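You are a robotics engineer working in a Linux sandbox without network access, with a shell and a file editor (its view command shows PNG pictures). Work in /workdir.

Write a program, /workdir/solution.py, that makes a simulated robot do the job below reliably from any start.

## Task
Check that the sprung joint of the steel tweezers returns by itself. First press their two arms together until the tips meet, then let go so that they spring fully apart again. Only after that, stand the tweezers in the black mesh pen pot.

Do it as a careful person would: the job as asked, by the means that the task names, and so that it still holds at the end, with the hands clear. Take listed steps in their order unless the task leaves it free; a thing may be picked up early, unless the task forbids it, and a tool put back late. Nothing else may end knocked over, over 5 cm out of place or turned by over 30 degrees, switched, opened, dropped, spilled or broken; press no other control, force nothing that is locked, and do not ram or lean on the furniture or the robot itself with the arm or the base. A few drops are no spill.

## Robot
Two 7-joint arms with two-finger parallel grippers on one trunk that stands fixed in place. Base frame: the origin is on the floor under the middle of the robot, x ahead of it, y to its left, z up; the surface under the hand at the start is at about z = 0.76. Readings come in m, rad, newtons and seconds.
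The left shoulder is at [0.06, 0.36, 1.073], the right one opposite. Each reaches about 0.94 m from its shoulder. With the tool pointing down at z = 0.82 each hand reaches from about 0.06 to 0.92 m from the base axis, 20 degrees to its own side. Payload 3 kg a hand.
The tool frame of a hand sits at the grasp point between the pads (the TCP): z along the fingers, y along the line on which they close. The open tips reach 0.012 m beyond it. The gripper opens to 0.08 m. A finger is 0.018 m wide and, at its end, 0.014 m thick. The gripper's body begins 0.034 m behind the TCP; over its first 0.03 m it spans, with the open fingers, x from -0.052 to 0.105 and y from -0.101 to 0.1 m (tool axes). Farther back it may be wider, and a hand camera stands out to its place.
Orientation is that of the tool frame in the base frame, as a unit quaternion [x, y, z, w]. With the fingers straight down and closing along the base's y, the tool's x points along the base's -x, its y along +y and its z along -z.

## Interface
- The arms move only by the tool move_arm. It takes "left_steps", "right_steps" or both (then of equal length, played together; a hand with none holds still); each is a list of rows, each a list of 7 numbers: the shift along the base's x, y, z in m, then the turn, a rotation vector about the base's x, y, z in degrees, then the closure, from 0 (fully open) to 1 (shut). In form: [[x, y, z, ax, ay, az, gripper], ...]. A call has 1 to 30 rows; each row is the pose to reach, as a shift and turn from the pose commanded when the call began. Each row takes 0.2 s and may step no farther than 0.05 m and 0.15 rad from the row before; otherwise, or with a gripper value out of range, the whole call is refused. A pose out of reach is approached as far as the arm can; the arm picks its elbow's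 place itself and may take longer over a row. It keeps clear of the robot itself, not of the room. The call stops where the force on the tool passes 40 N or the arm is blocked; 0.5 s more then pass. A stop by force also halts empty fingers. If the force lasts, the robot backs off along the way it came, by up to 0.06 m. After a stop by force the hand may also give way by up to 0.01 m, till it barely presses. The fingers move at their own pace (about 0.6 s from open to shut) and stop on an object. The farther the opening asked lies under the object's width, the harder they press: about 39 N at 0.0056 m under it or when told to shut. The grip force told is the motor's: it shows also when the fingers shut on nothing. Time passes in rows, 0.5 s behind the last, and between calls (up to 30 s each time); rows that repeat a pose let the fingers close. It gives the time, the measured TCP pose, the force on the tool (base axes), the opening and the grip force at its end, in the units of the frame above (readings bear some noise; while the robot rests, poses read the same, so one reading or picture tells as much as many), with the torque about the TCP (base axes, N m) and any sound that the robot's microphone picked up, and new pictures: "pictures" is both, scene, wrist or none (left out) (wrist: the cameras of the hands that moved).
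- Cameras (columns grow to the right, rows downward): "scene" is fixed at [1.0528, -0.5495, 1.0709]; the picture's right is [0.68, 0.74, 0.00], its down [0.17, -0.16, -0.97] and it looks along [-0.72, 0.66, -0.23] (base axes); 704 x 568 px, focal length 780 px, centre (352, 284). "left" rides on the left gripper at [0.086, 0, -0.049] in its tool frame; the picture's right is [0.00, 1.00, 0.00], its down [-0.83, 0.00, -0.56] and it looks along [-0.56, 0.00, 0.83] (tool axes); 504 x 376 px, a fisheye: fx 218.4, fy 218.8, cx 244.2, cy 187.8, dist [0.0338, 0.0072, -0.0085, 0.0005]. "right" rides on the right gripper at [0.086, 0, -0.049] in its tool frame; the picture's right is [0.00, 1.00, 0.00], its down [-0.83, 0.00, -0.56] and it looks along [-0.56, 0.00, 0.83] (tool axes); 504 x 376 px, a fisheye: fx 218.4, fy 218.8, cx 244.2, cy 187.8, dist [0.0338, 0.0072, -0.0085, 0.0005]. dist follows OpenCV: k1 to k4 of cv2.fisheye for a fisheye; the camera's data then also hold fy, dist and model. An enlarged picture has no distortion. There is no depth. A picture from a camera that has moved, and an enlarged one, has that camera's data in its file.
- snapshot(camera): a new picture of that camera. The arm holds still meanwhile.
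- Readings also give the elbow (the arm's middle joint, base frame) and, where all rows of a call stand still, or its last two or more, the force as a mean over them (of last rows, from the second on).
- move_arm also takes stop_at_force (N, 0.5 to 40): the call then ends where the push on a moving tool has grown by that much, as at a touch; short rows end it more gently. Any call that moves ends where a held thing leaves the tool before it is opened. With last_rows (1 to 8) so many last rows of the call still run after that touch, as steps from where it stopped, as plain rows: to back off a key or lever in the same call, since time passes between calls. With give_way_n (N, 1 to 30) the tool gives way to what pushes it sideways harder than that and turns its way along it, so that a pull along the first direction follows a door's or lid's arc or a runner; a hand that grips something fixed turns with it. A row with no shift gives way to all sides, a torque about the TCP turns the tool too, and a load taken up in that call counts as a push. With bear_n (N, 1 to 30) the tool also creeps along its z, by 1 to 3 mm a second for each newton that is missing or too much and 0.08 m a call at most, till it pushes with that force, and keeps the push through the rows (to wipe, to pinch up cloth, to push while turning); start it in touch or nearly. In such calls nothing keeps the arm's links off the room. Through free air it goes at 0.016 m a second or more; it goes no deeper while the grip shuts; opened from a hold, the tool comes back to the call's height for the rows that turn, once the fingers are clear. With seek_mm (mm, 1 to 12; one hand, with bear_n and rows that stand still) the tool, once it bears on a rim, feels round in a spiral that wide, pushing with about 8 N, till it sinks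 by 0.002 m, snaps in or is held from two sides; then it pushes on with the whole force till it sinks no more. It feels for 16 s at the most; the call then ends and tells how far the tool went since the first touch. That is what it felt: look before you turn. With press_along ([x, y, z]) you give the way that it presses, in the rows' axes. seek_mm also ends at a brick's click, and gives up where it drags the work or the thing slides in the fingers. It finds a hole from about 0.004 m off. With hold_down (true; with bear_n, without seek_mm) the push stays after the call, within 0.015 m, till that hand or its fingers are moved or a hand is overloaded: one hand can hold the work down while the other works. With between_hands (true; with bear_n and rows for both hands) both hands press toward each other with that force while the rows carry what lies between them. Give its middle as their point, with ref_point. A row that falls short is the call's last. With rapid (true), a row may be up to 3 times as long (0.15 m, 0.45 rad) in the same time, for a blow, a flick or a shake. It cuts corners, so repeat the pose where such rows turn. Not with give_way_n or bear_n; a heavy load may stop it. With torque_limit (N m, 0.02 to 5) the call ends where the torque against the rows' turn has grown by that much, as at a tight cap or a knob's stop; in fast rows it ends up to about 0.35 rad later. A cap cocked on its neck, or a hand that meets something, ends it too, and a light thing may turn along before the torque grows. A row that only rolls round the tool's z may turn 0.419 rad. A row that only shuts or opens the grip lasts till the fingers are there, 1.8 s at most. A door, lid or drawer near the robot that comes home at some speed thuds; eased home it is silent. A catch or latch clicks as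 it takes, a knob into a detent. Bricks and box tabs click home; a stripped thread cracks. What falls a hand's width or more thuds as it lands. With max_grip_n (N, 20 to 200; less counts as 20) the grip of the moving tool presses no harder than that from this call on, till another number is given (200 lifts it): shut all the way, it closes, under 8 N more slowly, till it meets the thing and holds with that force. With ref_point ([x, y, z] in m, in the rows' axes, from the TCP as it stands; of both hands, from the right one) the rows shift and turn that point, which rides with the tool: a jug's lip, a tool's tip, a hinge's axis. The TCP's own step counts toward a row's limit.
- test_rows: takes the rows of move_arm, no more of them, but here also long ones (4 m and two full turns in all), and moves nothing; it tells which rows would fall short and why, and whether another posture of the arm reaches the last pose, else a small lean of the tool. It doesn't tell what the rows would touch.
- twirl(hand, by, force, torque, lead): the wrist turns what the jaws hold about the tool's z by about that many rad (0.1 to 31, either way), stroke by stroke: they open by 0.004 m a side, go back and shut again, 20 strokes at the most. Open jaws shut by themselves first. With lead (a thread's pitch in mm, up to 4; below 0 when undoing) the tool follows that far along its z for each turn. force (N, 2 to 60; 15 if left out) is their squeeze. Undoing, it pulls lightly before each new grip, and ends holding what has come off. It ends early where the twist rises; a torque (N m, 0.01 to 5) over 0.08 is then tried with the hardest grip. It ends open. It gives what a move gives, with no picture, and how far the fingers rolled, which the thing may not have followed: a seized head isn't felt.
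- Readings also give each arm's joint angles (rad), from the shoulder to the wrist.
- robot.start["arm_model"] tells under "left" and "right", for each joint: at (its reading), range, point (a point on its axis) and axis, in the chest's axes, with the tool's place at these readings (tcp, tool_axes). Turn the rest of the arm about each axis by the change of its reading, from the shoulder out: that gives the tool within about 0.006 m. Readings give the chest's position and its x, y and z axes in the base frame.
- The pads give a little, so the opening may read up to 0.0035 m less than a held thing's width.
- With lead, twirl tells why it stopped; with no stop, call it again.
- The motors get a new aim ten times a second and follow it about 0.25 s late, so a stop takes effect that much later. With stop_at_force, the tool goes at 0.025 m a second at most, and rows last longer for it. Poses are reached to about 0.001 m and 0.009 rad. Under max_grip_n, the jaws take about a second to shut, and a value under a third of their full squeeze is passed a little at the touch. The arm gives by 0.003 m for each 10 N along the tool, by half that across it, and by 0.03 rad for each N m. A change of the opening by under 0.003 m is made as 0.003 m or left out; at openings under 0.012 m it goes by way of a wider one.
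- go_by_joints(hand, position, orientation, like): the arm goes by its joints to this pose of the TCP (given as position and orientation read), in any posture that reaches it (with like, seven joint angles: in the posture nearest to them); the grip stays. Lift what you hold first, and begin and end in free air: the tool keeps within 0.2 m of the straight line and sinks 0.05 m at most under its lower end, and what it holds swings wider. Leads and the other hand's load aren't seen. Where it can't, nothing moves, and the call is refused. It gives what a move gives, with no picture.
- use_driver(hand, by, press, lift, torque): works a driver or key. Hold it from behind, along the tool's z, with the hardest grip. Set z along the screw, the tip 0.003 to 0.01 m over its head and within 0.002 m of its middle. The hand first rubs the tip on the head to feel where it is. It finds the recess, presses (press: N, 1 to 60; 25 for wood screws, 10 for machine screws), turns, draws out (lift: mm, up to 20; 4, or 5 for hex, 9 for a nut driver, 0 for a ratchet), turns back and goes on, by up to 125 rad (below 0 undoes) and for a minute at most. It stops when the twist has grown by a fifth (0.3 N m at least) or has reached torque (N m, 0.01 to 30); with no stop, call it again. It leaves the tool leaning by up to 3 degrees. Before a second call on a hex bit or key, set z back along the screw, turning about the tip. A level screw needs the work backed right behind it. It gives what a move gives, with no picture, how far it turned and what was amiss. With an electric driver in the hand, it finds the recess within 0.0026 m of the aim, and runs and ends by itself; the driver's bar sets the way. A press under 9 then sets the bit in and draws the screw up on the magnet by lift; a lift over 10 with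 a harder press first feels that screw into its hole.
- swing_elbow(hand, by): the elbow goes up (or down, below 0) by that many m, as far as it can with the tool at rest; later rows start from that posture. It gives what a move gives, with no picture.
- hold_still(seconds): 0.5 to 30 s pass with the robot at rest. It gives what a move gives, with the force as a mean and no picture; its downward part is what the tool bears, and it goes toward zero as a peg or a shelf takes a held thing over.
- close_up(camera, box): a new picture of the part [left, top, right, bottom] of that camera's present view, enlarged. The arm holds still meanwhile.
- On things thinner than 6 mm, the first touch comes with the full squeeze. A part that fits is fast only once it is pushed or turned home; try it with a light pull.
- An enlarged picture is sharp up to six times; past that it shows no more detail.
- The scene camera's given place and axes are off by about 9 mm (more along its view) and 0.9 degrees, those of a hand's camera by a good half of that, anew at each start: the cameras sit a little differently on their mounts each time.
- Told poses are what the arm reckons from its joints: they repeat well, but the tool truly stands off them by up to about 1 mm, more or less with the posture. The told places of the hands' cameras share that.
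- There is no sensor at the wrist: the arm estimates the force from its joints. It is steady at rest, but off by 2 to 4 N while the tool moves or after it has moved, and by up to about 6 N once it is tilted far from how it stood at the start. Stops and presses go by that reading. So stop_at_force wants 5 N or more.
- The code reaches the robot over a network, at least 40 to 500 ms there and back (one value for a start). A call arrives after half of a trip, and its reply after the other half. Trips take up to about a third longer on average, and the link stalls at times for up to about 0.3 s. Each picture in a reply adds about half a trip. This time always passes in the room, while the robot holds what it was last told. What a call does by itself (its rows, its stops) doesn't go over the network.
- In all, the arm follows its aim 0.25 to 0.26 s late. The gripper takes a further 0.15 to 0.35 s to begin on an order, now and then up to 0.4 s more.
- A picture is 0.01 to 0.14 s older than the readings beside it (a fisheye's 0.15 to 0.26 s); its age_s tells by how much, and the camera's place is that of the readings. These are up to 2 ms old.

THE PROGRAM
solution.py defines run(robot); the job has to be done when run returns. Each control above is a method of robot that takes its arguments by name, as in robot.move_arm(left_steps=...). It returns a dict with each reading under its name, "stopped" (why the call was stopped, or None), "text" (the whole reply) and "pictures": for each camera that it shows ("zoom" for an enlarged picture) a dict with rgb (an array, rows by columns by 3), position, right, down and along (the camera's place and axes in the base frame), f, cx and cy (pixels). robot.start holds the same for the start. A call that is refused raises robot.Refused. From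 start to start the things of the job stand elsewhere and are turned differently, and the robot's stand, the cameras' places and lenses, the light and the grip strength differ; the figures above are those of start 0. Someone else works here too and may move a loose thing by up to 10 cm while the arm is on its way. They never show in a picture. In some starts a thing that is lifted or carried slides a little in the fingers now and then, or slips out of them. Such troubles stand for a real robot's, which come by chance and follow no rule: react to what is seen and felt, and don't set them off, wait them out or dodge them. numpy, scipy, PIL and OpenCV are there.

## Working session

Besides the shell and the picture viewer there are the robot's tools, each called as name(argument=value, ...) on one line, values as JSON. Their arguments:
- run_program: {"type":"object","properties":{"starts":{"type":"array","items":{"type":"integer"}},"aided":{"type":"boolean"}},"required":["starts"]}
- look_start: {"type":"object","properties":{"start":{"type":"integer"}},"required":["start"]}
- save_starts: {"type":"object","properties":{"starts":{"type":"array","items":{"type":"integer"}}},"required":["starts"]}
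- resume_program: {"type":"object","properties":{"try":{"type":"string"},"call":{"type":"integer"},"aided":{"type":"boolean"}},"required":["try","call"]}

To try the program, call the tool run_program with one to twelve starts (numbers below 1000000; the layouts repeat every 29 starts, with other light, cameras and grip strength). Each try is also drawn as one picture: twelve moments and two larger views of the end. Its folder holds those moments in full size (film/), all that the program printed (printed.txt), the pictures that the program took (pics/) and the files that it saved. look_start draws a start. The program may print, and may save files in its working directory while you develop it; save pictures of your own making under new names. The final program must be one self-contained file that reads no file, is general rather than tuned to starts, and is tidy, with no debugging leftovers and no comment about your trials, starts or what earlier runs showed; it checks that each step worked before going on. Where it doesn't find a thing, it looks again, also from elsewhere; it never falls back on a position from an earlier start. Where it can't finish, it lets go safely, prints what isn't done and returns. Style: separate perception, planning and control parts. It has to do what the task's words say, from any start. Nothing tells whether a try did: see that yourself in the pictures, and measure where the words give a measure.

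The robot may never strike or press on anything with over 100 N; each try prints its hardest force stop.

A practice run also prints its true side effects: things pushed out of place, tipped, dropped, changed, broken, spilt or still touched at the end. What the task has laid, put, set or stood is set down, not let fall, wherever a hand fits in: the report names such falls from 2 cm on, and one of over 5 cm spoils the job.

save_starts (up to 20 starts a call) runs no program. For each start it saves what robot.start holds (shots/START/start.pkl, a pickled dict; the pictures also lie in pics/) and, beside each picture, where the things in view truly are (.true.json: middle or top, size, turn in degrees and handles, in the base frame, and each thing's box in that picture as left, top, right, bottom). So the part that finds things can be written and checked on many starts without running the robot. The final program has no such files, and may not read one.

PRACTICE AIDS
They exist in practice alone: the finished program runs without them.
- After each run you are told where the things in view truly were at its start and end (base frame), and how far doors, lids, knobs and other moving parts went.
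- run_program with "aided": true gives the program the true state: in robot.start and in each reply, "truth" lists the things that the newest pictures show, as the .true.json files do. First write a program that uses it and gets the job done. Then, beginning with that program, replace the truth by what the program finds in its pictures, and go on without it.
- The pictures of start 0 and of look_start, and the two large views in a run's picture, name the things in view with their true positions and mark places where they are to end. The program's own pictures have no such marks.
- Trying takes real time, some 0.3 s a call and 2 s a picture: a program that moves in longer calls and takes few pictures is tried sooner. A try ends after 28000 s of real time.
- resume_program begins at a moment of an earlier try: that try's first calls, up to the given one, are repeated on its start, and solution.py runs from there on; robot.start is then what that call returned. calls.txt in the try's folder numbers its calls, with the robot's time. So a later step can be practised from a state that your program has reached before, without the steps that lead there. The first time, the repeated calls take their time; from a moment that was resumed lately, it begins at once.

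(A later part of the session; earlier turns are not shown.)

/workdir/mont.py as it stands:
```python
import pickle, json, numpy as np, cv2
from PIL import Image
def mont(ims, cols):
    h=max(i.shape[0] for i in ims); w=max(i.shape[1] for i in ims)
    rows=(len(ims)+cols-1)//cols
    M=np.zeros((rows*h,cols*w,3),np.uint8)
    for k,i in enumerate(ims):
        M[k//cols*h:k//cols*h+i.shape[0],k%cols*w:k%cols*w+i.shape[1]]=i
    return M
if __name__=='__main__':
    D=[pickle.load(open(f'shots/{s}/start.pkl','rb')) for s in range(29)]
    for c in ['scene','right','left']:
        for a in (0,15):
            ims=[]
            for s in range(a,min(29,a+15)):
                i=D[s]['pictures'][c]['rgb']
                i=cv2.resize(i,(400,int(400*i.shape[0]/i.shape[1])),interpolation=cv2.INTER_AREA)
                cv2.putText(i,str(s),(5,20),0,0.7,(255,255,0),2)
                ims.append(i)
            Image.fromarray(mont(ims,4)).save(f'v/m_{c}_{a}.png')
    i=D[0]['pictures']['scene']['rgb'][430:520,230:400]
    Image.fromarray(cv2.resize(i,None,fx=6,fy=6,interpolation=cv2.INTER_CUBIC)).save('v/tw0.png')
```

View /workdir/v/m_scene_0.png

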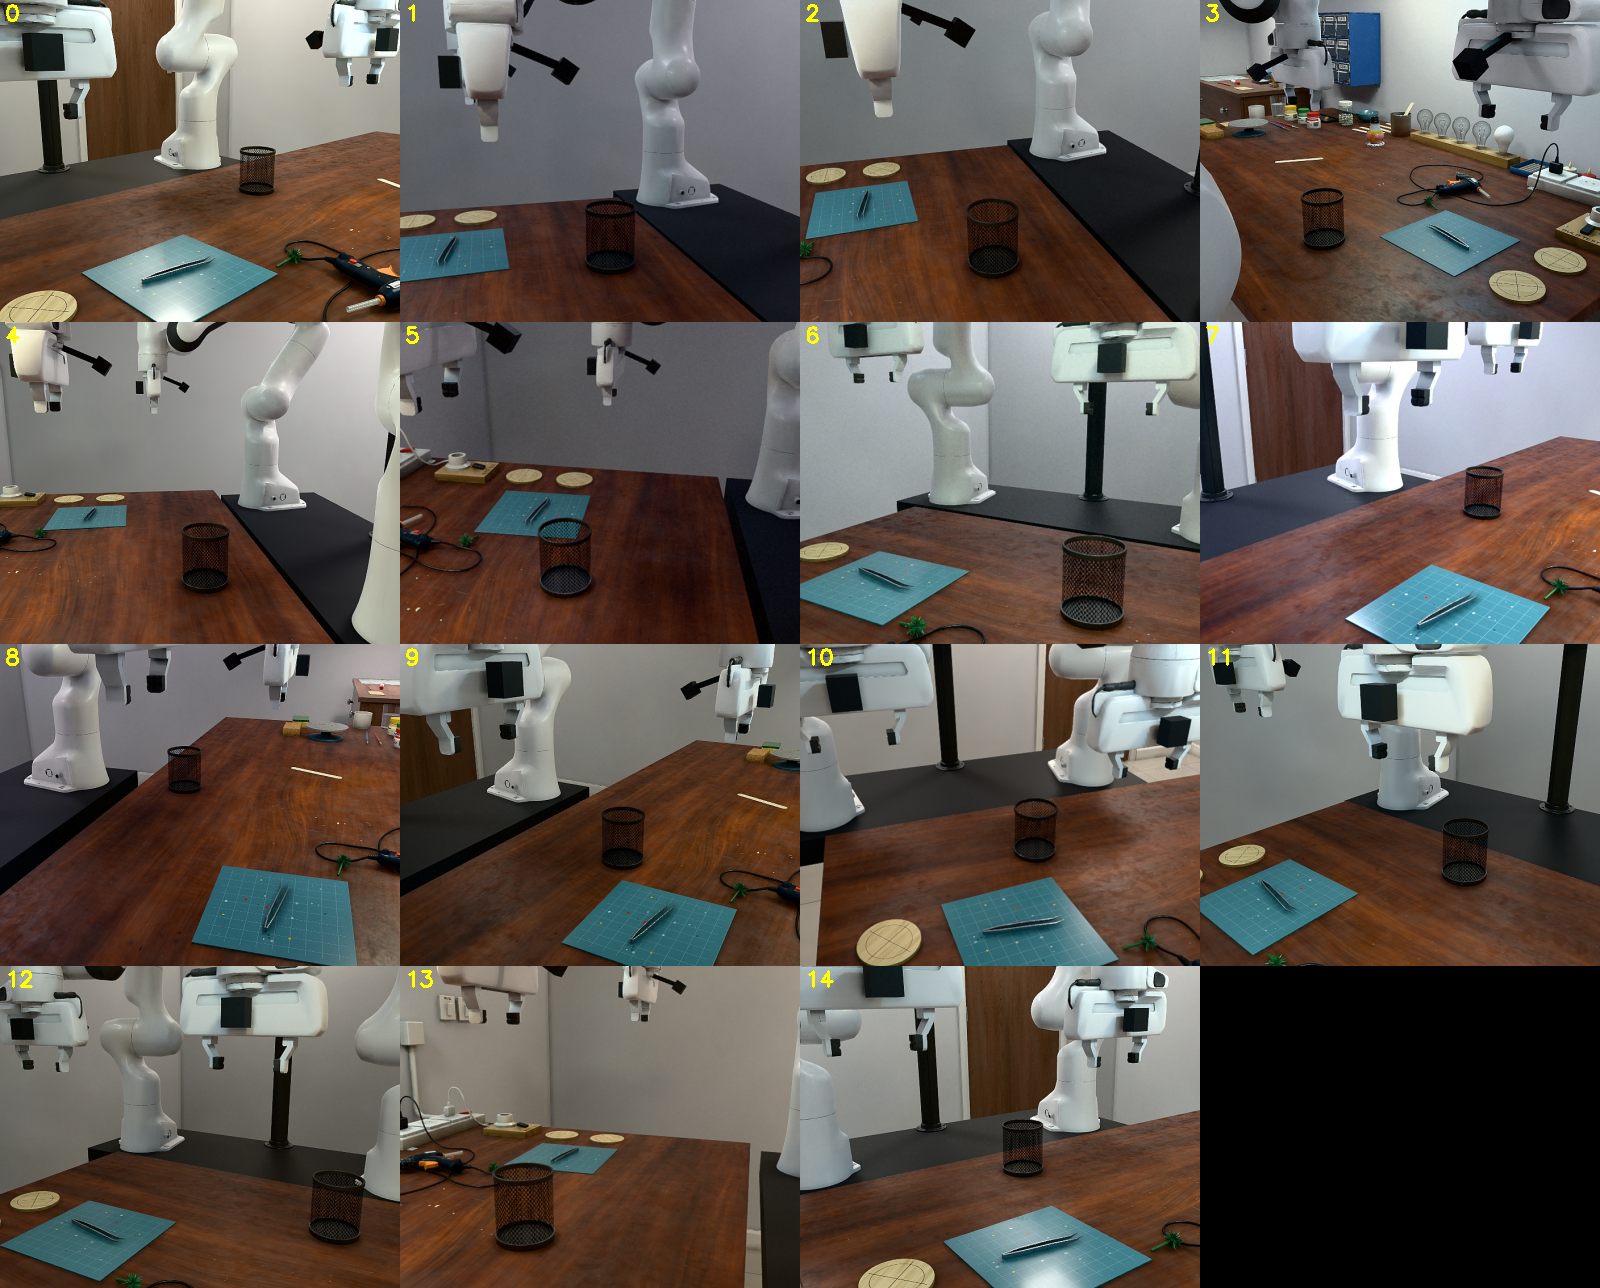

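View /workdir/v/m_right_0.png

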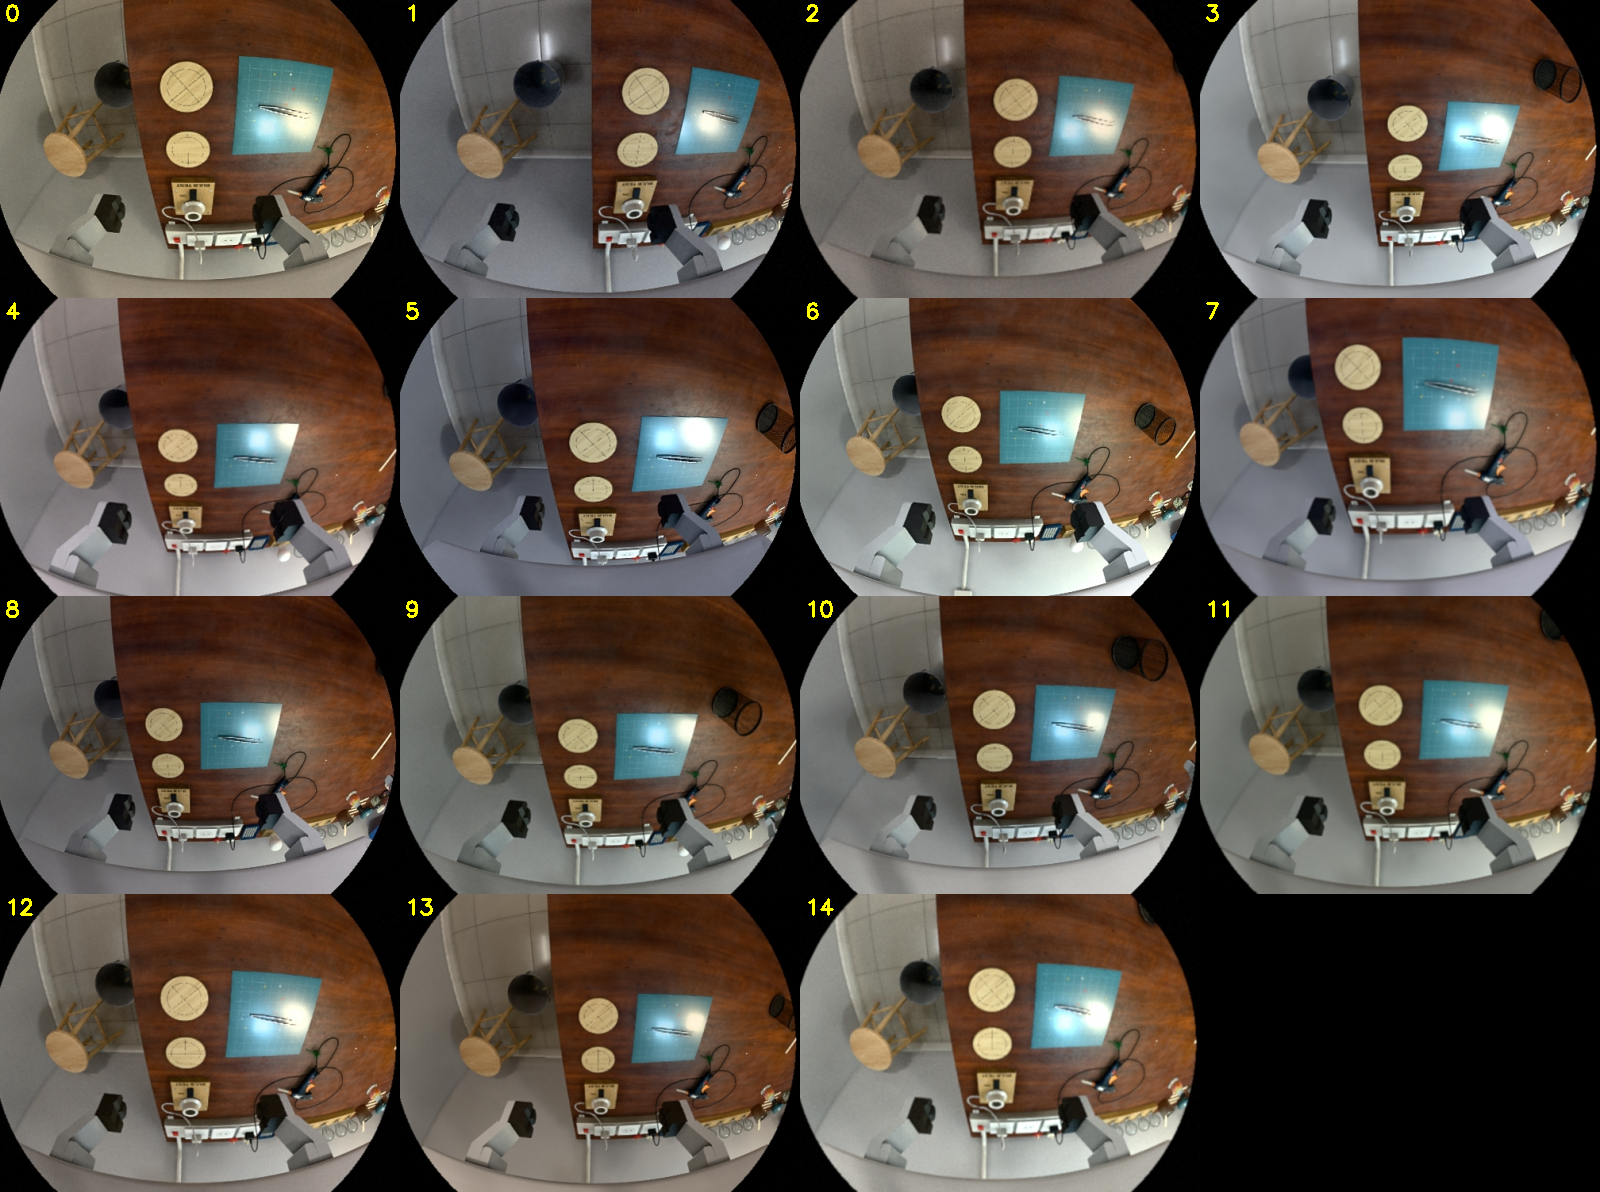

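View /workdir/v/tw0.png

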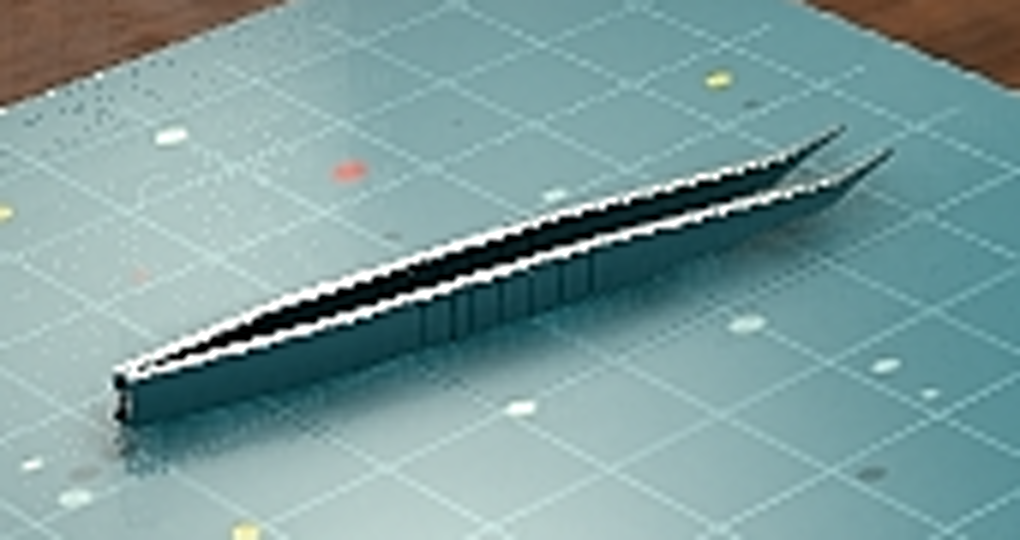

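```bash
cd /workdir; cat > kin.py <<'E'
import pickle, numpy as np
from scipy.spatial.transform import Rotation as Rot
from scipy.optimize import least_squares
d=pickle.load(open('shots/0/start.pkl','rb'))
def fk(m,q):
    R=np.eye(3);t=np.zeros(3)
    for a,p,q0,qi in zip(m['axis'],m['point'],m['at'],q):
        Ri=Rot.from_rotvec(np.array(a)*(qi-q0)).as_matrix();p=np.array(p)
        t=R@(p-Ri@p)+t;R=R@Ri
    return R@np.array(m['tcp'])+t+[0,0,1.0732], R@np.array(m['tool_axes']).T
def ik(m,p,R,q0=None):
    rg=np.array(m['range']);q0=np.array(m['at']) if q0 is None else q0
    def f(q):
        P,Q=fk(m,q)
        return np.r_[(P-p)*100,Rot.from_matrix(Q@R.T).as_rotvec()*30,(q-q0)*0.05]
    r=least_squares(f,q0,bounds=(rg[:,0]+.03,rg[:,1]-.03))
    return r.x,np.linalg.norm(r.fun[:6])
def tool(az,tilt):
    # az: heading of the camera side; tilt>0 fingers point toward camera side
    h=np.array([np.cos(az),np.sin(az),0]);u=np.array([0,0,1.])
    z=h*np.sin(tilt)-u*np.cos(tilt);x=h*np.cos(tilt)+u*np.sin(tilt)
    return np.c_[x,np.cross(z,x),z]
if __name__=='__main__':
    np.set_printoptions(precision=2,suppress=True,linewidth=150)
    m=d['arm_model']['right']
    for p in [(0.58,-0.25,0.78),(0.63,-0.10,0.78),(0.58,-0.05,0.78),(0.58,0.05,0.78)]:
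        for tilt in (0,40):
            q,e=ik(m,np.array(p),tool(np.pi/2,np.radians(tilt)));print(p,tilt,q,round(e,3))
    for p in [(0.226,0.138),(0.358,0.336),(0.572,0.258),(0.298,-0.077),(0.5,0.059),(0.42,0.41),(0.62,0.33)]:
        az=np.arctan2(-0.36-p[1],0.06-p[0])
        q,e=ik(m,np.r_[p,0.875],tool(az,np.radians(-30)));print(p,q,round(e,3))
        q,e=ik(m,np.r_[p,1.0],tool(az,np.radians(-30)));print(p,q,round(e,3))
E
python3 kin.py
```

```text
(0.58, -0.25, 0.78) 0 [ 0.53  0.52 -0.28  2.25  0.35  0.41  1.53] 0.0
(0.58, -0.25, 0.78) 40 [-0.09  0.55  0.16  2.18  1.08  0.71  0.67] 0.0
(0.63, -0.1, 0.78) 0 [ 0.67  0.7  -0.25  1.89  0.29  0.59  1.81] 0.0
(0.63, -0.1, 0.78) 40 [0.07 0.71 0.28 1.93 1.05 0.57 0.92] 0.0
(0.58, -0.05, 0.78) 0 [-1.58 -1.22  1.99  1.88  1.33  1.08  1.39] 0.0
(0.58, -0.05, 0.78) 40 [0.14 0.67 0.34 2.03 1.19 0.47 0.87] 0.0
(0.58, 0.05, 0.78) 0 [ 0.92  0.79 -0.27  1.73  0.31  0.67  2.05] 0.0
(0.58, 0.05, 0.78) 40 [0.27 0.78 0.39 1.87 1.11 0.37 1.05] 0.0
(0.226, 0.138) [ 1.16  0.26  0.13  2.6   0.2  -0.25 -0.17] 0.001
(0.226, 0.138) [ 0.79 -0.11  0.5   2.6   0.24  0.12 -0.18] 0.0
(0.358, 0.336) [ 1.04  0.73  0.12  1.73 -0.28  0.17  0.2 ] 0.0
(0.358, 0.336) [ 0.9   0.53  0.29  1.73 -0.31  0.39  0.2 ] 0.0
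(0.572, 0.258) [ 0.78  0.85  0.11  1.5  -0.2   0.28  0.13] 0.0
(0.572, 0.258) [ 0.72  0.66  0.19  1.5  -0.21  0.48  0.13] 0.0
(0.298, -0.077) [ 2.64 -0.32 -1.58  3.01  0.75 -0.55 -0.68] 0.215
(0.298, -0.077) [ 0.52 -0.67  0.59  3.01  0.93  0.3  -0.62] 0.001
(0.5, 0.059) [ 0.76  0.41 -0.01  2.33 -0.06 -0.12  0.05] 0.0
(0.5, 0.059) [ 0.43  0.12  0.32  2.33 -0.14  0.17  0.11] 0.0
(0.42, 0.41) [ 1.03  1.02  0.15  1.19 -0.23  0.42  0.12] 0.0
(0.42, 0.41) [ 0.99  0.84  0.21  1.19 -0.23  0.61  0.11] 0.0
(0.62, 0.33) [ 0.84  1.25  0.1   0.76 -0.13  0.62  0.04] 0.001
(0.62, 0.33) [ 0.84  1.07  0.12  0.76 -0.13  0.79  0.04] 0.001
```

```bash
cd /workdir; cat > base.py <<'E'
import numpy as np, pickle, time
from scipy.spatial.transform import Rotation as Rot
def tool(az,tilt):
    h=np.array([np.cos(az),np.sin(az),0]);u=np.array([0,0,1.])
    z=h*np.sin(tilt)-u*np.cos(tilt);x=h*np.cos(tilt)+u*np.sin(tilt)
    return np.c_[x,np.cross(z,x),z]
class A:
    def __init__(s,robot):
        s.r=robot;s.last=robot.start;s.g={'left':0,'right':0};s.log=[]
    def pose(s,h):
        return np.array(s.last[h+'_position']),Rot.from_quat(s.last[h+'_orientation']).as_matrix()
    def rows(s,h,p,R,g=None,step=0.04,turn=0.13):
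        p0,R0=s.pose(h);R=R0 if R is None else R
        dp=np.array(p)-p0;rv=Rot.from_matrix(R@R0.T).as_rotvec()
        n=max(1,int(np.ceil(max(np.linalg.norm(dp)/step,np.linalg.norm(rv)/turn))))
        g=s.g[h] if g is None else g
        return [[*map(float,dp*k/n),*map(float,np.degrees(rv)*k/n),g] for k in range(1,n+1)]
    def go(s,h,p,R=None,g=None,step=0.04,**k):
        rows=s.rows(h,p,R,g,step)
        s.g[h]=rows[0][6]
        s.last=s.r.move_arm(**{h+'_steps':rows},**k)
        s.rep(h,p);return s.last
    def rep(s,h,p=None):
        l=s.last
        print(l['t'],h,p,l[h+'_position'],l[h+'_orientation'],'F',l[h+'_wrist_force'],'w',l[h+'_gripper_width'],l[h+'_grip_force'],l['stopped'],l[h+'_joint angles'])
    def grip(s,h,g,n=3,**k):
        s.g[h]=g
        s.last=s.r.move_arm(**{h+'_steps':[[0,0,0,0,0,0,g]]*n},**k);s.rep(h)
    def snap(s,cam,name,box=None):
        r=s.r.snapshot(camera=cam) if box is None else s.r.close_up(camera=cam,box=[int(b) for b in box])
        s.log.append((name,r))
        pickle.dump(s.log,open('log.pkl','wb'))
        return r
def project(c,P):
    d=np.asarray(P)-c['position'];x,y,z=d@c['right'],d@c['down'],d@c['along']
    if c.get('model')=='fisheye':
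        r=np.hypot(x,y);th=np.arctan2(r,z);k=c['dist'];td=th*(1+k[0]*th**2+k[1]*th**4+k[2]*th**6+k[3]*th**8)
        return np.stack([c['cx']+c['f']*td*x/r,c['cy']+c['fy']*td*y/r],-1)
    return np.stack([c['cx']+c['f']*x/z,c['cy']+c.get('fy',c['f'])*y/z],-1)
def truth(r,name):
    t=r['truth']
    if isinstance(t,dict): t=t.get('things',t)
    return [x for x in t if x['name']==name and 'centre' in x]
E
cat base.py > solution.py; cat >> solution.py <<'E'
def run(robot):
    a=A(robot)
    print(str(robot.start['truth'])[:600])
    tw=truth(robot.start,'tweezers')[0];pot=truth(robot.start,'pen pot')[0]
    c=np.array(tw['centre'])+[-0.002,0,0]
    a.go('left',[0.45,0.55,1.1])
    R=tool(np.pi/2,np.radians(35))
    print(robot.test_rows(right_steps=a.rows('right',c+[0,-0.05,0.14],R)))
    a.go('right',c+[0,-0.05,0.14],R)
    r=a.snap('right','high');u=project(r['pictures']['right'],c)
    r=a.snap('right','highz',[u[0]-80,u[1]-80,u[0]+80,u[1]+80]);print({k:v for k,v in r['pictures']['zoom'].items() if k!='rgb'},r['pictures']['zoom']['rgb'].shape)
    a.go('right',c+[0,-0.04,0.05],R,g=0.55)
    r=a.snap('right','low')
    R=tool(np.pi/2,np.radians(15))
    a.go('right',c+[0,0,0.03],R)
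    a.go('right',c+[0,0,0.0],R,stop_at_force=6,step=0.004)
    print(a.last['text'])
    p,_=a.pose('right')
    a.go('right',p+[0,0,0.002],R)
    r=a.snap('right','astride');u=project(r['pictures']['right'],c+[0,0.055,0])
    box=[u[0]-50,u[1]-50,u[0]+50,u[1]+50]
    a.snap('right','astridez',box)
    s=project(robot.start['pictures']['scene'],c);sb=[s[0]-100,s[1]-90,s[0]+100,s[1]+60]
    a.snap('scene','astrides',sb)
    a.grip('right',1,max_grip_n=20)
    print(a.last['text'])
    r=a.snap('right','shut');print(truth(r,'tweezers'),truth(r,'tweezers arm'))
    a.snap('right','shutz',box);a.snap('scene','shuts',sb)
    a.grip('right',0.55)
    r=a.snap('right','openz',box);print(truth(r,'tweezers'),truth(r,'tweezers arm'))
    a.go('right',c+[0,-0.04,0.05],R)
    R=tool(np.pi/2,np.radians(40))
    a.go('right',c+[0,-0.046,0.035],R)
    a.snap('right','pre')
    a.go('right',c+[0,-0.046,0.0],R,stop_at_force=6,step=0.004)
    p,_=a.pose('right')
    a.snap('scene','touchs',[sb[0]-100,sb[1]-100,sb[2],sb[3]])
    a.go('right',p+[0,0,0.002],R)
    a.grip('right',1,max_grip_n=200)
    r=a.snap('right','grip');print(truth(r,'tweezers'),truth(r,'tweezers arm'))
    a.snap('scene','grips',sb)
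    a.go('right',p+[0,0,0.06],R)
    r=a.snap('right','lift');print(truth(r,'tweezers'),truth(r,'tweezers arm'))
    r=a.snap('scene','lifts')
    a.go('right',p+[0,0,0.2],R)
    a.go('right',p+[0,0,0.2],tool(np.pi*1.2,np.radians(-30)))
    r=a.snap('right','turn');print(truth(r,'tweezers'),truth(r,'tweezers arm'))
    r=a.snap('scene','turns')
    P=np.array(pot['centre']);az=np.arctan2(-0.36-P[1],0.06-P[0]);h=np.array([np.cos(az),np.sin(az),0])
    R=tool(az,np.radians(-30))
    a.go('right',np.r_[P[:2],1.0]-h*0.014,R)
    r=a.snap('right','over');print(truth(r,'tweezers'),truth(r,'tweezers arm'))
    r=a.snap('scene','overs')
E
```

```text
(no output)
```

run_program(starts=[0], aided=true)

```text
start 0: the program ran to its end; ended at 39 s after 38 calls; force stops 0; side effects: tweezers is still touched; tweezers arm is still touched; picture: runs/003_start0/film.png
truly, at the start (base frame, m): tweezers arm middle [0.591, -0.166, 0.767], turned to -0.0 degrees (shut 0.0, open 4.0); tweezers middle [0.584, -0.156, 0.767], turned 0.0 degrees; pen pot top [0.399, 0.235, 0.764], turned 29.0 degrees; plywood disc middle [0.55, -0.35, 0.763], turned -50.0 degrees; plywood disc middle [0.68, -0.35, 0.763], turned -90.0 degrees; hard rubber glue board middle [0.59, -0.16, 0.761], turned -88.0 degrees; bulb tester switch middle [0.794, -0.34, 0.785], turned to -11.0 degrees (shut -11.0, open 11.0); glue gun switch middle [0.765, 0.008, 0.788], slid to -0.0 (shut 0.0, open 0.006); plastic grass tuft middle [0.677, -0.017, 0.769], turned -102.0 degrees; glue gun trigger middle [0.806, 0.029, 0.776], turned to -0.0 degrees (shut 0.0, open 20.0); pen pot middle [0.399, 0.235, 0.809], turned 29.0 degrees; glue gun cord middle [0.829, 0.028, 0.774]; glue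 gun middle [0.796, 0.02, 0.776], turned -90.0 degrees; glue stick in the gun middle [0.824, -0.045, 0.774], slid to -0.0 (shut 0.0, open 0.045); wide craft stick middle [0.614, 0.513, 0.761], turned -23.0 degrees; bulb tester cord middle [0.948, -0.362, 0.808]
truly, at the end (base frame, m): tweezers arm middle [0.4, 0.245, 0.949], turned to 4.1 degrees (shut 0.0, open 4.0); tweezers middle [0.402, 0.241, 0.94], turned 151.0 degrees; pen pot top [0.399, 0.235, 0.764], turned 29.0 degrees; pen pot middle [0.399, 0.235, 0.809], turned 29.0 degrees; wide craft stick middle [0.614, 0.513, 0.761], turned -23.0 degrees; plastic grass tuft middle [0.677, -0.017, 0.769], turned -102.0 degrees
truly, parts that move: tweezers arm turns from 0 (shut) to 4 (open) degrees: -0 at the start, -0 to 4.1 on the way, 4.1 at the end; bulb tester switch turns from -11 (shut) to 11 (open) degrees: -11 at the start, -11 to -11 on the way, -11 at the end; glue gun switch slides from 0 (shut) to 6 (open) mm: -0 at the start, -0 to -0 on the way, -0 at the end; glue gun trigger turns from 0 (shut) to 20 (open) degrees: -0 at the start, -0 to -0 on the way, -0 at the end; glue stick in the gun slides from 0 (shut) to 45 (open) mm: -0 at the start, -0 to -0 on the way, -0 at the end
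nged by as much as was asked; the commanded pose now lies on the row's line, as far along as the tool got [0.014, 0.569, 0.157, 2.154, 1.154, 0.668, 0.696]
24.9 right [ 0.5817 -0.2016  0.7805] [0.5816, -0.2018, 0.7803] [0.664, 0.664, 0.245, -0.242] F [1.0, 0.2, -0.4] w 0.036 0.0 None [0.01, 0.564, 0.161, 2.157, 1.162, 0.672, 0.686]
26.6 right None [0.5817, -0.2018, 0.7802] [0.665, 0.664, 0.244, -0.242] F [0.7, 0.1, -0.5] w 0.0048 39.0 None [0.01, 0.564, 0.161, 2.157, 1.162, 0.672, 0.686]
[{'name': 'tweezers', 'centre': [0.581, -0.144, 0.768], 'size': [0.011, 0.124, 0.008], 'yaw': 4.0, 'tilt': 3, 'foot_top_z': [0.76, 0.775]}] [{'name': 'tweezers arm', 'centre': [0.585, -0.153, 0.768], 'moves': 'turns', 'axis': [-0.03, 0.05, 1.0], 'pivot': [0.582, -0.204, 0.771], 'now': 4.1, 'shut_open': [0.0, 4.0]}]
28.1 right [ 0.5817 -0.2016  0.8385] [0.5814, -0.2014, 0.8386] [0.664, 0.665, 0.241, -0.241] F [0.2, -0.2, -0.7] w 0.0048 38.7 None [0.021, 0.415, 0.143, 2.211, 1.082, 0.73, 0.806]
[{'name': 'tweezers', 'centre': [0.581, -0.144, 0.826], 'size': [0.011, 0.124, 0.008], 'yaw': 4.0, 'tilt': 4, 'foot_top_z': [0.818, 0.834]}] [{'name': 'tweezers arm', 'centre': [0.585, -0.153, 0.826], 'moves': 'turns', 'axis': [-0.03, 0.06, 1.0], 'pivot': [0.583, -0.204, 0.829], 'now': 4.1, 'shut_open': [0.0, 4.0]}]
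30.0 right [ 0.5817 -0.2016  0.9785] [0.5821, -0.2022, 0.9789] [0.664, 0.665, 0.241, -0.241] F [-0.5, 0.9, -0.9] w 0.0045 38.8 None [0.023, 0.115, 0.108, 2.241, 0.906, 0.92, 1.079]
34.5 right [ 0.5817 -0.2016  0.9785] [0.5817, -0.2015, 0.9778] [-0.297, 0.92, 0.076, 0.244] F [0.3, 0.9, 0.1] w 0.0045 39.4 None [0.12, 0.01, 0.229, 2.482, 0.721, 0.195, -0.953]
[{'name': 'tweezers', 'centre': [0.576, -0.207, 0.918], 'size': [0.011, 0.124, 0.008], 'yaw': 128.0, 'tilt': 73, 'foot_top_z': [0.857, 0.979]}] [{'name': 'tweezers arm', 'centre': [0.576, -0.202, 0.926], 'moves': 'turns', 'axis': [-0.77, -0.57, 0.29], 'pivot': [0.589, -0.195, 0.975], 'now': 4.1, 'shut_open': [0.0, 4.0]}]
38.2 right [0.40593053 0.2471642  1.        ] [0.4055, 0.2476, 1.0004] [-0.486, 0.835, 0.131, 0.223] F [-0.4, -0.3, -1.0] w 0.0045 39.5 None [0.777, 0.363, 0.276, 1.981, -0.253, 0.293, 0.178]
[{'name': 'tweezers', 'centre': [0.402, 0.241, 0.941], 'size': [0.011, 0.124, 0.008], 'yaw': 151.0, 'tilt': 74, 'foot_top_z': [0.88, 1.002]}] [{'name': 'tweezers arm', 'centre': [0.4, 0.246, 0.949], 'moves': 'turns', 'axis': [-0.49, -0.83, 0.28], 'pivot': [0.409, 0.257, 0.998], 'now': 4.1, 'shut_open': [0.0, 4.0]}]
```

```bash
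cd /workdir/runs/003_start0; ls . pics film; head -c 9000 printed.txt | cut -c1-700; cat calls.txt | cut -c1-200 | head -8
```

```text
.:
calls.txt
film
film.png
log.pkl
pics
printed.txt
solution.py

film:
00_0s.png
01_6s.png
02_12s.png
03_12s.png
04_17s.png
05_24s.png
06_28s.png
07_34s.png
08_35s.png
09_35s.png
10_39s.png
11_39s.png

pics:
000_left.json
000_left.png
000_right.json
000_right.png
000_scene.json
000_scene.png
005_right.json
005_right.png
006_zoom.json
006_zoom.png
008_right.json
008_right.png
013_right.json
013_right.png
014_zoom.json
014_zoom.png
015_zoom.json
015_zoom.png
017_right.json
017_right.png
018_zoom.json
018_zoom.png
019_zoom.json
019_zoom.png
022_zoom.json
022_zoom.png
025_right.json
025_right.png
028_zoom.json
028_zoom.png
031_right.json
031_right.png
032_zoom.json
032_zoom.png
034_right.json
034_right.png
035_scene.json
035_scene.png
039_right.json
039_right.png
040_scene.json
040_scene.png
042_right.json
042_right.png
043_scene.json
043_scene.png
[{'name': 'tweezers arm', 'centre': [0.591, -0.166, 0.767], 'moves': 'turns', 'axis': [0.0, 0.0, 1.0], 'pivot': [0.581, -0.216, 0.767], 'now': -0.0, 'shut_open': [0.0, 4.0]}, {'name': 'tweezers', 'centre': [0.584, -0.156, 0.767], 'size': [0.011, 0.124, 0.008], 'yaw': 0.0, 'tilt': 0, 'foot_top_z': [0.763, 0.771]}, {'name': 'pen pot', 'top': [0.399, 0.235, 0.764], 'size': [0.055, 0.055], 'yaw': 29.0}, {'name': 'plywood disc', 'centre': [0.55, -0.35, 0.763], 'size': [0.09, 0.09, 0.006], 'yaw': -50.0, 'tilt': 0, 'foot_top_z': [0.76, 0.766]}, {'name': 'plywood disc', 'centre': [0.68, -0.35, 0.763],
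2.8 left [0.45, 0.55, 1.1] [0.4495, 0.5505, 1.1001] [0.001, 1.0, -0.001, 0.001] F [-0.2, -1.1, -0.9] w 0.0801 0.0 None [-0.161, -0.382, -0.271, 2.382, -0.106, 1.131, -0.367]
{'stopped': None, 'text': 'every row is in reach', 'every row is in reach': '', 'truth': [{'name': 'tweezers arm', 'centre': [0.591, -0.166, 0.767], 'moves': 'turns', 'axis': [0.0, 0.0, 1.0], 'pivot': [0.581, -0.216, 0.767], 'now': -0.0, 'shut_open': [0.0, 4.0]}, {'name': 'tweezers', 'centre': [0.584, -0.156, 0.767], 'size': [0.011, 0.124, 0.008], 'yaw': 0.0, 'tilt': 0, 'foot_top_z': [0.763, 0.771]}, {'name': 'pen pot', 'top': [0.399, 0.235, 0.764], 'size': [0.055, 0.055], 'yaw': 29.0}, {'name': 'plywood disc', 'centre': [0.55, -0.35, 0.763], 'size': [0.09, 0.09, 0.006], 'yaw': -50.0, 'tilt': 0, 'foot_top_z': [0.76, 0.766]}, {'name': 'plywood disc', 'centre': [0.68, -0.35, 0.763], 'size': [0
6.2 right [ 0.582 -0.206  0.907] [0.5815, -0.2062, 0.9076] [0.675, 0.674, 0.211, -0.211] F [0.5, 0.9, -0.1] w 0.0801 0.1 None [0.087, 0.239, 0.079, 2.257, 0.909, 0.764, 1.023]
{'position': array([ 0.582 , -0.1637,  0.9964]), 'right': array([ 1.    , -0.0032, -0.0011]), 'down': array([-0.0033, -1.    , -0.0105]), 'along': array([-0.0011,  0.0105, -1.    ]), 'f': 628.5, 'cx': 252.6, 'cy': 271.5, 'age_s': 0.172} (504, 504, 3)
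7.9 right [ 0.582 -0.196  0.817] [0.582, -0.1958, 0.8167] [0.673, 0.676, 0.214, -0.213] F [0.2, 0.5, 0.0] w 0.0366 0.1 None [0.082, 0.459, 0.124, 2.201, 1.051, 0.641, 0.845]
9.4 right [ 0.582 -0.156  0.797] [0.5824, -0.1571, 0.7967] [0.701, 0.701, 0.094, -0.094] F [-0.5, -0.3, -1.3] w 0.0366 0.1 None [0.405, 0.503, -0.04, 2.182, 0.665, 0.442, 1.34]
11.5 right [ 0.582 -0.156  0.767] [0.582, -0.1564, 0.7775] [0.702, 0.701, 0.091, -0.093] F [0.9, 0.1, -0.3] w 0.0366 0.2 stopped in row 7 (right hand): the force on the tool changed by as much as was asked; the commanded pose now lies on the row's line, as far along as the tool got [0.4, 0.552, -0.028, 2.164, 0.679, 0.417, 1.325]
t: 11.5
left_position: [0.4499, 0.5498, 1.0998]
left_orientation: [0.0, 1.0, 0.0, 0.0]
left_wrist_force: [-0.4, 0.0, -0.9]
left_ft_torque: [0.08, -0.08, 0.03]
left_gripper_width: 0.0801
left_grip_force: 0.0
left_joint angles: [-0.161, -0.382, -0.267, 2.382, -0.11, 1.131, -0.363]
left_elbow: [0.013, 0.375, 1.3959]
right_position: [0.582, -0.1564, 0.7775]
right_orientation: [0.702, 0.701, 0.091, -0.093]
right_wrist_force: [0.9, 0.1, -0.3]
right_ft_torque: [-0.02, 0.12, 0.19]
right_gripper_width: 0.0366
right_grip_force: 0.2
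right_joint angles: [0.4, 0.552, -0.028, 2.164, 0.679, 0.417, 1.325]
right_elbow: [0.2781, -0.2702, 1.2989]
right joints allow a turn about the tool's z of: [0.873, -6.109]
chest position: [0.0, 0.0001, 1.0732]
chest axes: [[1.0, 0.0, 0.0], [0.0, 1.0, 0.0], [0.0, 0.0, 1.0]]
stopped in row 7 (right hand): the force on the tool changed by as much as was asked; the commanded pose now lies on the row's line, as far along as the tool got
12.4 right [ 0.582  -0.1564  0.7795] [0.5821, -0.1561, 0.7798] [0.702, 0.701, 0.091, -0.093] F [0.7, 0.7, -1.1] w 0.0366 0.0 None [0.4, 0.546, -0.028, 2.166, 0.677, 0.421, 1.326]
15.9 right None [0.582, -0.1557, 0.7799] [0.701, 0.701, 0.09, -0.093] F [0.3, 0.7, -0.5] w 0.006 27.3 None [0.401, 0.546, -0.03, 2.166, 0.675, 0.419, 1.33]
t: 15.9
left_position: [0.4499, 0.5498, 1.0998]
left_orientation: [0.0, 1.0, 0.0, 0.0]
left_wrist_force: [-0.4, -0.1, -1.1]
left_mean force: [-0.39, 0.03, -0.97]
left_ft_torque: [0.08, -0.1, 0.04]
left_gripper_width: 0.0801
left_grip_force: 0.1
left_joint angles: [-0.161, -0.382, -0.267, 2.382, -0.11, 1.131, -0.363]
left_elbow: [0.013, 0.375, 1.3959]
right_position: [0.582, -0.1557, 0.7799]
right_orientation: [0.701, 0.701, 0.09, -0.093]
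right_wrist_force: [0.3, 0.7, -0.5]
right_mean force: [0.67, 0.7, -0.71]
right_ft_torque: [-0.09, 0.16, 0.16]
right_gripper_width: 0.006
right_grip_force: 27.3
right_joint angles: [0.401, 0.546, -0.03, 2.166, 0.675, 0.419, 1.33]
right_elbow: [0.2771, -0.2701, 1.3001]
right joints allow a turn about the tool's z of: [0.873, -6.109]
chest position: [0.0, 0.0001, 1.0732]
chest axes: [[1.0, 0.0, 0.0], [0.0, 1.0, 0.0], [0.0, 0.0, 1.0]]
[{'name': 'tweezers', 'centre': [0.58, -0.156, 0.767], 'size': [0.011, 0.124, 0.008], 'yaw': 6.0, 'tilt': 0, 'foot_top_z': [0.763, 0.771]}] [{'name': 'tweezers arm', 'centre': [0.584, -0.165, 0.767], 'moves': 'turns', 'axis': [0.0, 0.0, 1.0], 'pivot': [0.583, -0.216, 0.767], 'now': 4.1, 'shut_open': [0.0, 4.0]}]
18.3 right None [0.582, -0.1557, 0.7799] [0.702, 0.701, 0.091, -0.093] F [0.2, 0.8, -0.4] w 0.036 0.0 None [0.401, 0.546, -0.03, 2.166, 0.675, 0.419, 1.33]
[{'name': 'tweezers', 'centre': [0.578, -0.156, 0.767], 'size': [0.011, 0.124, 0.008], 'yaw': 8.0, 'tilt': 0, 'foot_top_z': [0.763, 0.771]}] [{'name': 'tweezers arm', 'centre': [0.586, -0.165, 0.767], 'moves': 'turns', 'axis': [0.0, 0.0, 1.0], 'pivot': [0.583, -0.216, 0.767], 'now': -0.0, 'shut_open': [0.0, 4.0]}]
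19.7 right [ 0.582 -0.196  0.817] [0.582, -0.1966, 0.8164] [0.701, 0.701, 0.095, -0.089] F [0.8, 0.9, -0.4] w 0.036 0.1 None [0.367, 0.431, -0.072, 2.236, 0.641, 0.471, 1.297]
21.3 right [ 0.582 -0.202  0.802] [0.5825, -0.2014, 0.8025] [0.663, 0.667, 0.24, -0.243] F [0.6, -0.2, -0.9] w 0.036 0.0 None [0.019, 0.51, 0.148, 2.175, 1.119, 0.698, 0.74]
23.8 right [ 0.582 -0.202  0.767] [0.5817, -0.2016, 0.7785] [0.666, 0.663, 0.241, -0.242] F [1.6, 0.1, 0.9] w 0.036 0.1 stopped in row 8 (right hand): the force on the tool changed by as much as was asked; the commanded pose now lies on the row's line, as far along as the tool got [0.014, 0.569, 0.157, 2.154, 1.154, 0.668, 0.696]
24.9 right [ 0.5817 -0.2016  0.7805] [0.5816, -0.2018, 0.7803] [0.664, 0.664, 0.245, -0.242] F [1.0, 0.2, -0.4] w 0.036 0.0 None [0.01, 0.564, 0.161, 2.157, 1.162, 0.672, 0.686]
26.6 right None [0.5817, -0.2018, 0.7802] [0.665, 0.664, 0.244, -0.242] F [0.7, 0.1, -0.5] w 0.0048 39.0 None [0.01, 0.564, 0.161, 2.157, 1.162, 0.672, 0.686]
[{'name': 'tweezers', 'centre': [0.581, -0.144, 0.768], 'size': [0.011, 0.124, 0.008], 'yaw': 4.0, 'tilt': 3, 'foot_top_z': [0.76, 0.775]}] [{'name': 'tweezers arm', 'centre': [0.585, -0.153, 0.768], 'moves': 'turns', 'axis': [-0.03, 0.05, 1.0], 'pivot': [0.582, -0.204, 0.771], 'now': 4.1, 'shut_open': [0.0, 4.0]}]
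28.1 right [ 0.5817 -0.2016  0.8385] [0.5814, -0.2014, 0.8386] [0.664, 0.665, 0.241, -0.241] F [0.2, -0.2, -0.7] w 0.0048 38.7 None [0.021, 0.415, 0.143, 2.211, 1.082, 0.73, 0.806]
[{'name': 'tweezers', 'centre': [0.581, -0.144, 0.826], 'size': [0.011, 0.124, 0.008], 'yaw': 4.0, 'tilt': 4, 'foot_top_z': [0.818, 0.834]}] [{'name': 'tweezers arm', 'centre': [0.585, -0.153, 0.826], 'moves': 'turns', 'axis': [-0.03, 0.06, 1.0], 'pivot': [0.583, -0.204, 0.829], 'now': 4.1, 'shut_open': [0.0, 4.0]}]
30.0 right [ 0.5817 -0.2016  0.9785] [0.5821, -0.2022, 0.9789] [0.664, 0.665, 0.241, -0.241] F [-0.5, 0.9, -0.9] w 0.0045 38.8 None [0.023, 0.115, 0.108, 2.241, 0.906, 0.92, 1.079]
34.5 right [ 0.5817 -0.2016  0.9785] [0.5817, -0.2015, 0.9778] [-0.297, 0.92, 0.076, 0.244] F [0.3, 0.9, 0.1] w 0.0045 39.4 None [0.12, 0.01, 0.229, 2.482, 0.721, 0.195, -0.953]
[{'name': 'tweezers', 'centre': [0.576, -0.207, 0.918], 'size': [0.011, 0.124, 0.008], 'yaw': 128.0, 'tilt': 73, 'foot_top_z': [0.857, 0.979]}] [{'name': 'tweezers arm', 'centre': [0.576, -0.202, 0.926], 'moves': 't
1 2.8 s move_arm
2 2.9 s test_rows
3 6.2 s move_arm
4 6.3 s snapshot
5 6.6 s close_up
6 7.9 s move_arm
7 8.1 s snapshot
8 9.4 s move_arm
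```

View /workdir/runs/003_start0/film.png

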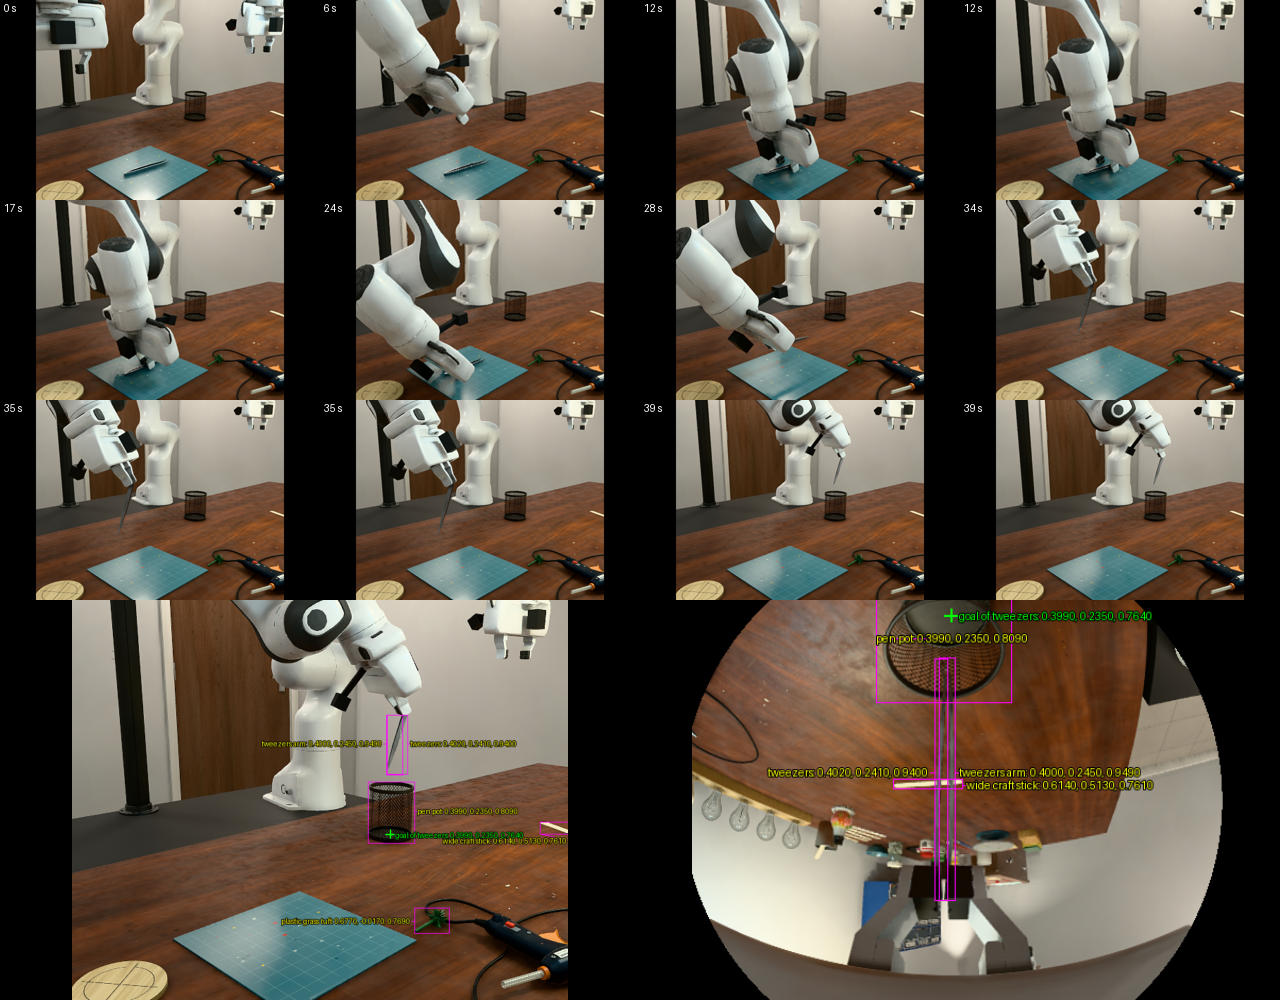

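```bash
cd /workdir; cat > show.py <<'E'
import sys, numpy as np, cv2
from PIL import Image
from mont import mont
out=sys.argv[1];cols=int(sys.argv[2]);W=int(sys.argv[3])
ims=[]
for f in sys.argv[4:]:
    i=np.array(Image.open(f).convert('RGB'))
    i=cv2.resize(i,(W,int(W*i.shape[0]/i.shape[1])),interpolation=cv2.INTER_AREA if W<i.shape[1] else cv2.INTER_CUBIC)
    cv2.putText(i,'/'.join(f.split('/')[-3::2])[:-4],(5,15),0,0.5,(255,255,0),1)
    ims.append(i)
Image.fromarray(mont(ims,cols)).save(out)
E
P=runs/003_start0/pics; python3 show.py v/a.png 3 504 $P/005_right.png $P/006_zoom.png $P/008_right.png $P/013_right.png $P/014_zoom.png $P/017_right.png $P/018_zoom.png $P/022_zoom.png $P/025_right.png; python3 show.py v/b.png 3 504 $P/015_zoom.png $P/019_zoom.png $P/028_zoom.png $P/031_right.png $P/032_zoom.png $P/034_right.png $P/039_right.png $P/040_scene.png $P/042_right.png
```

```text
(no output)
```

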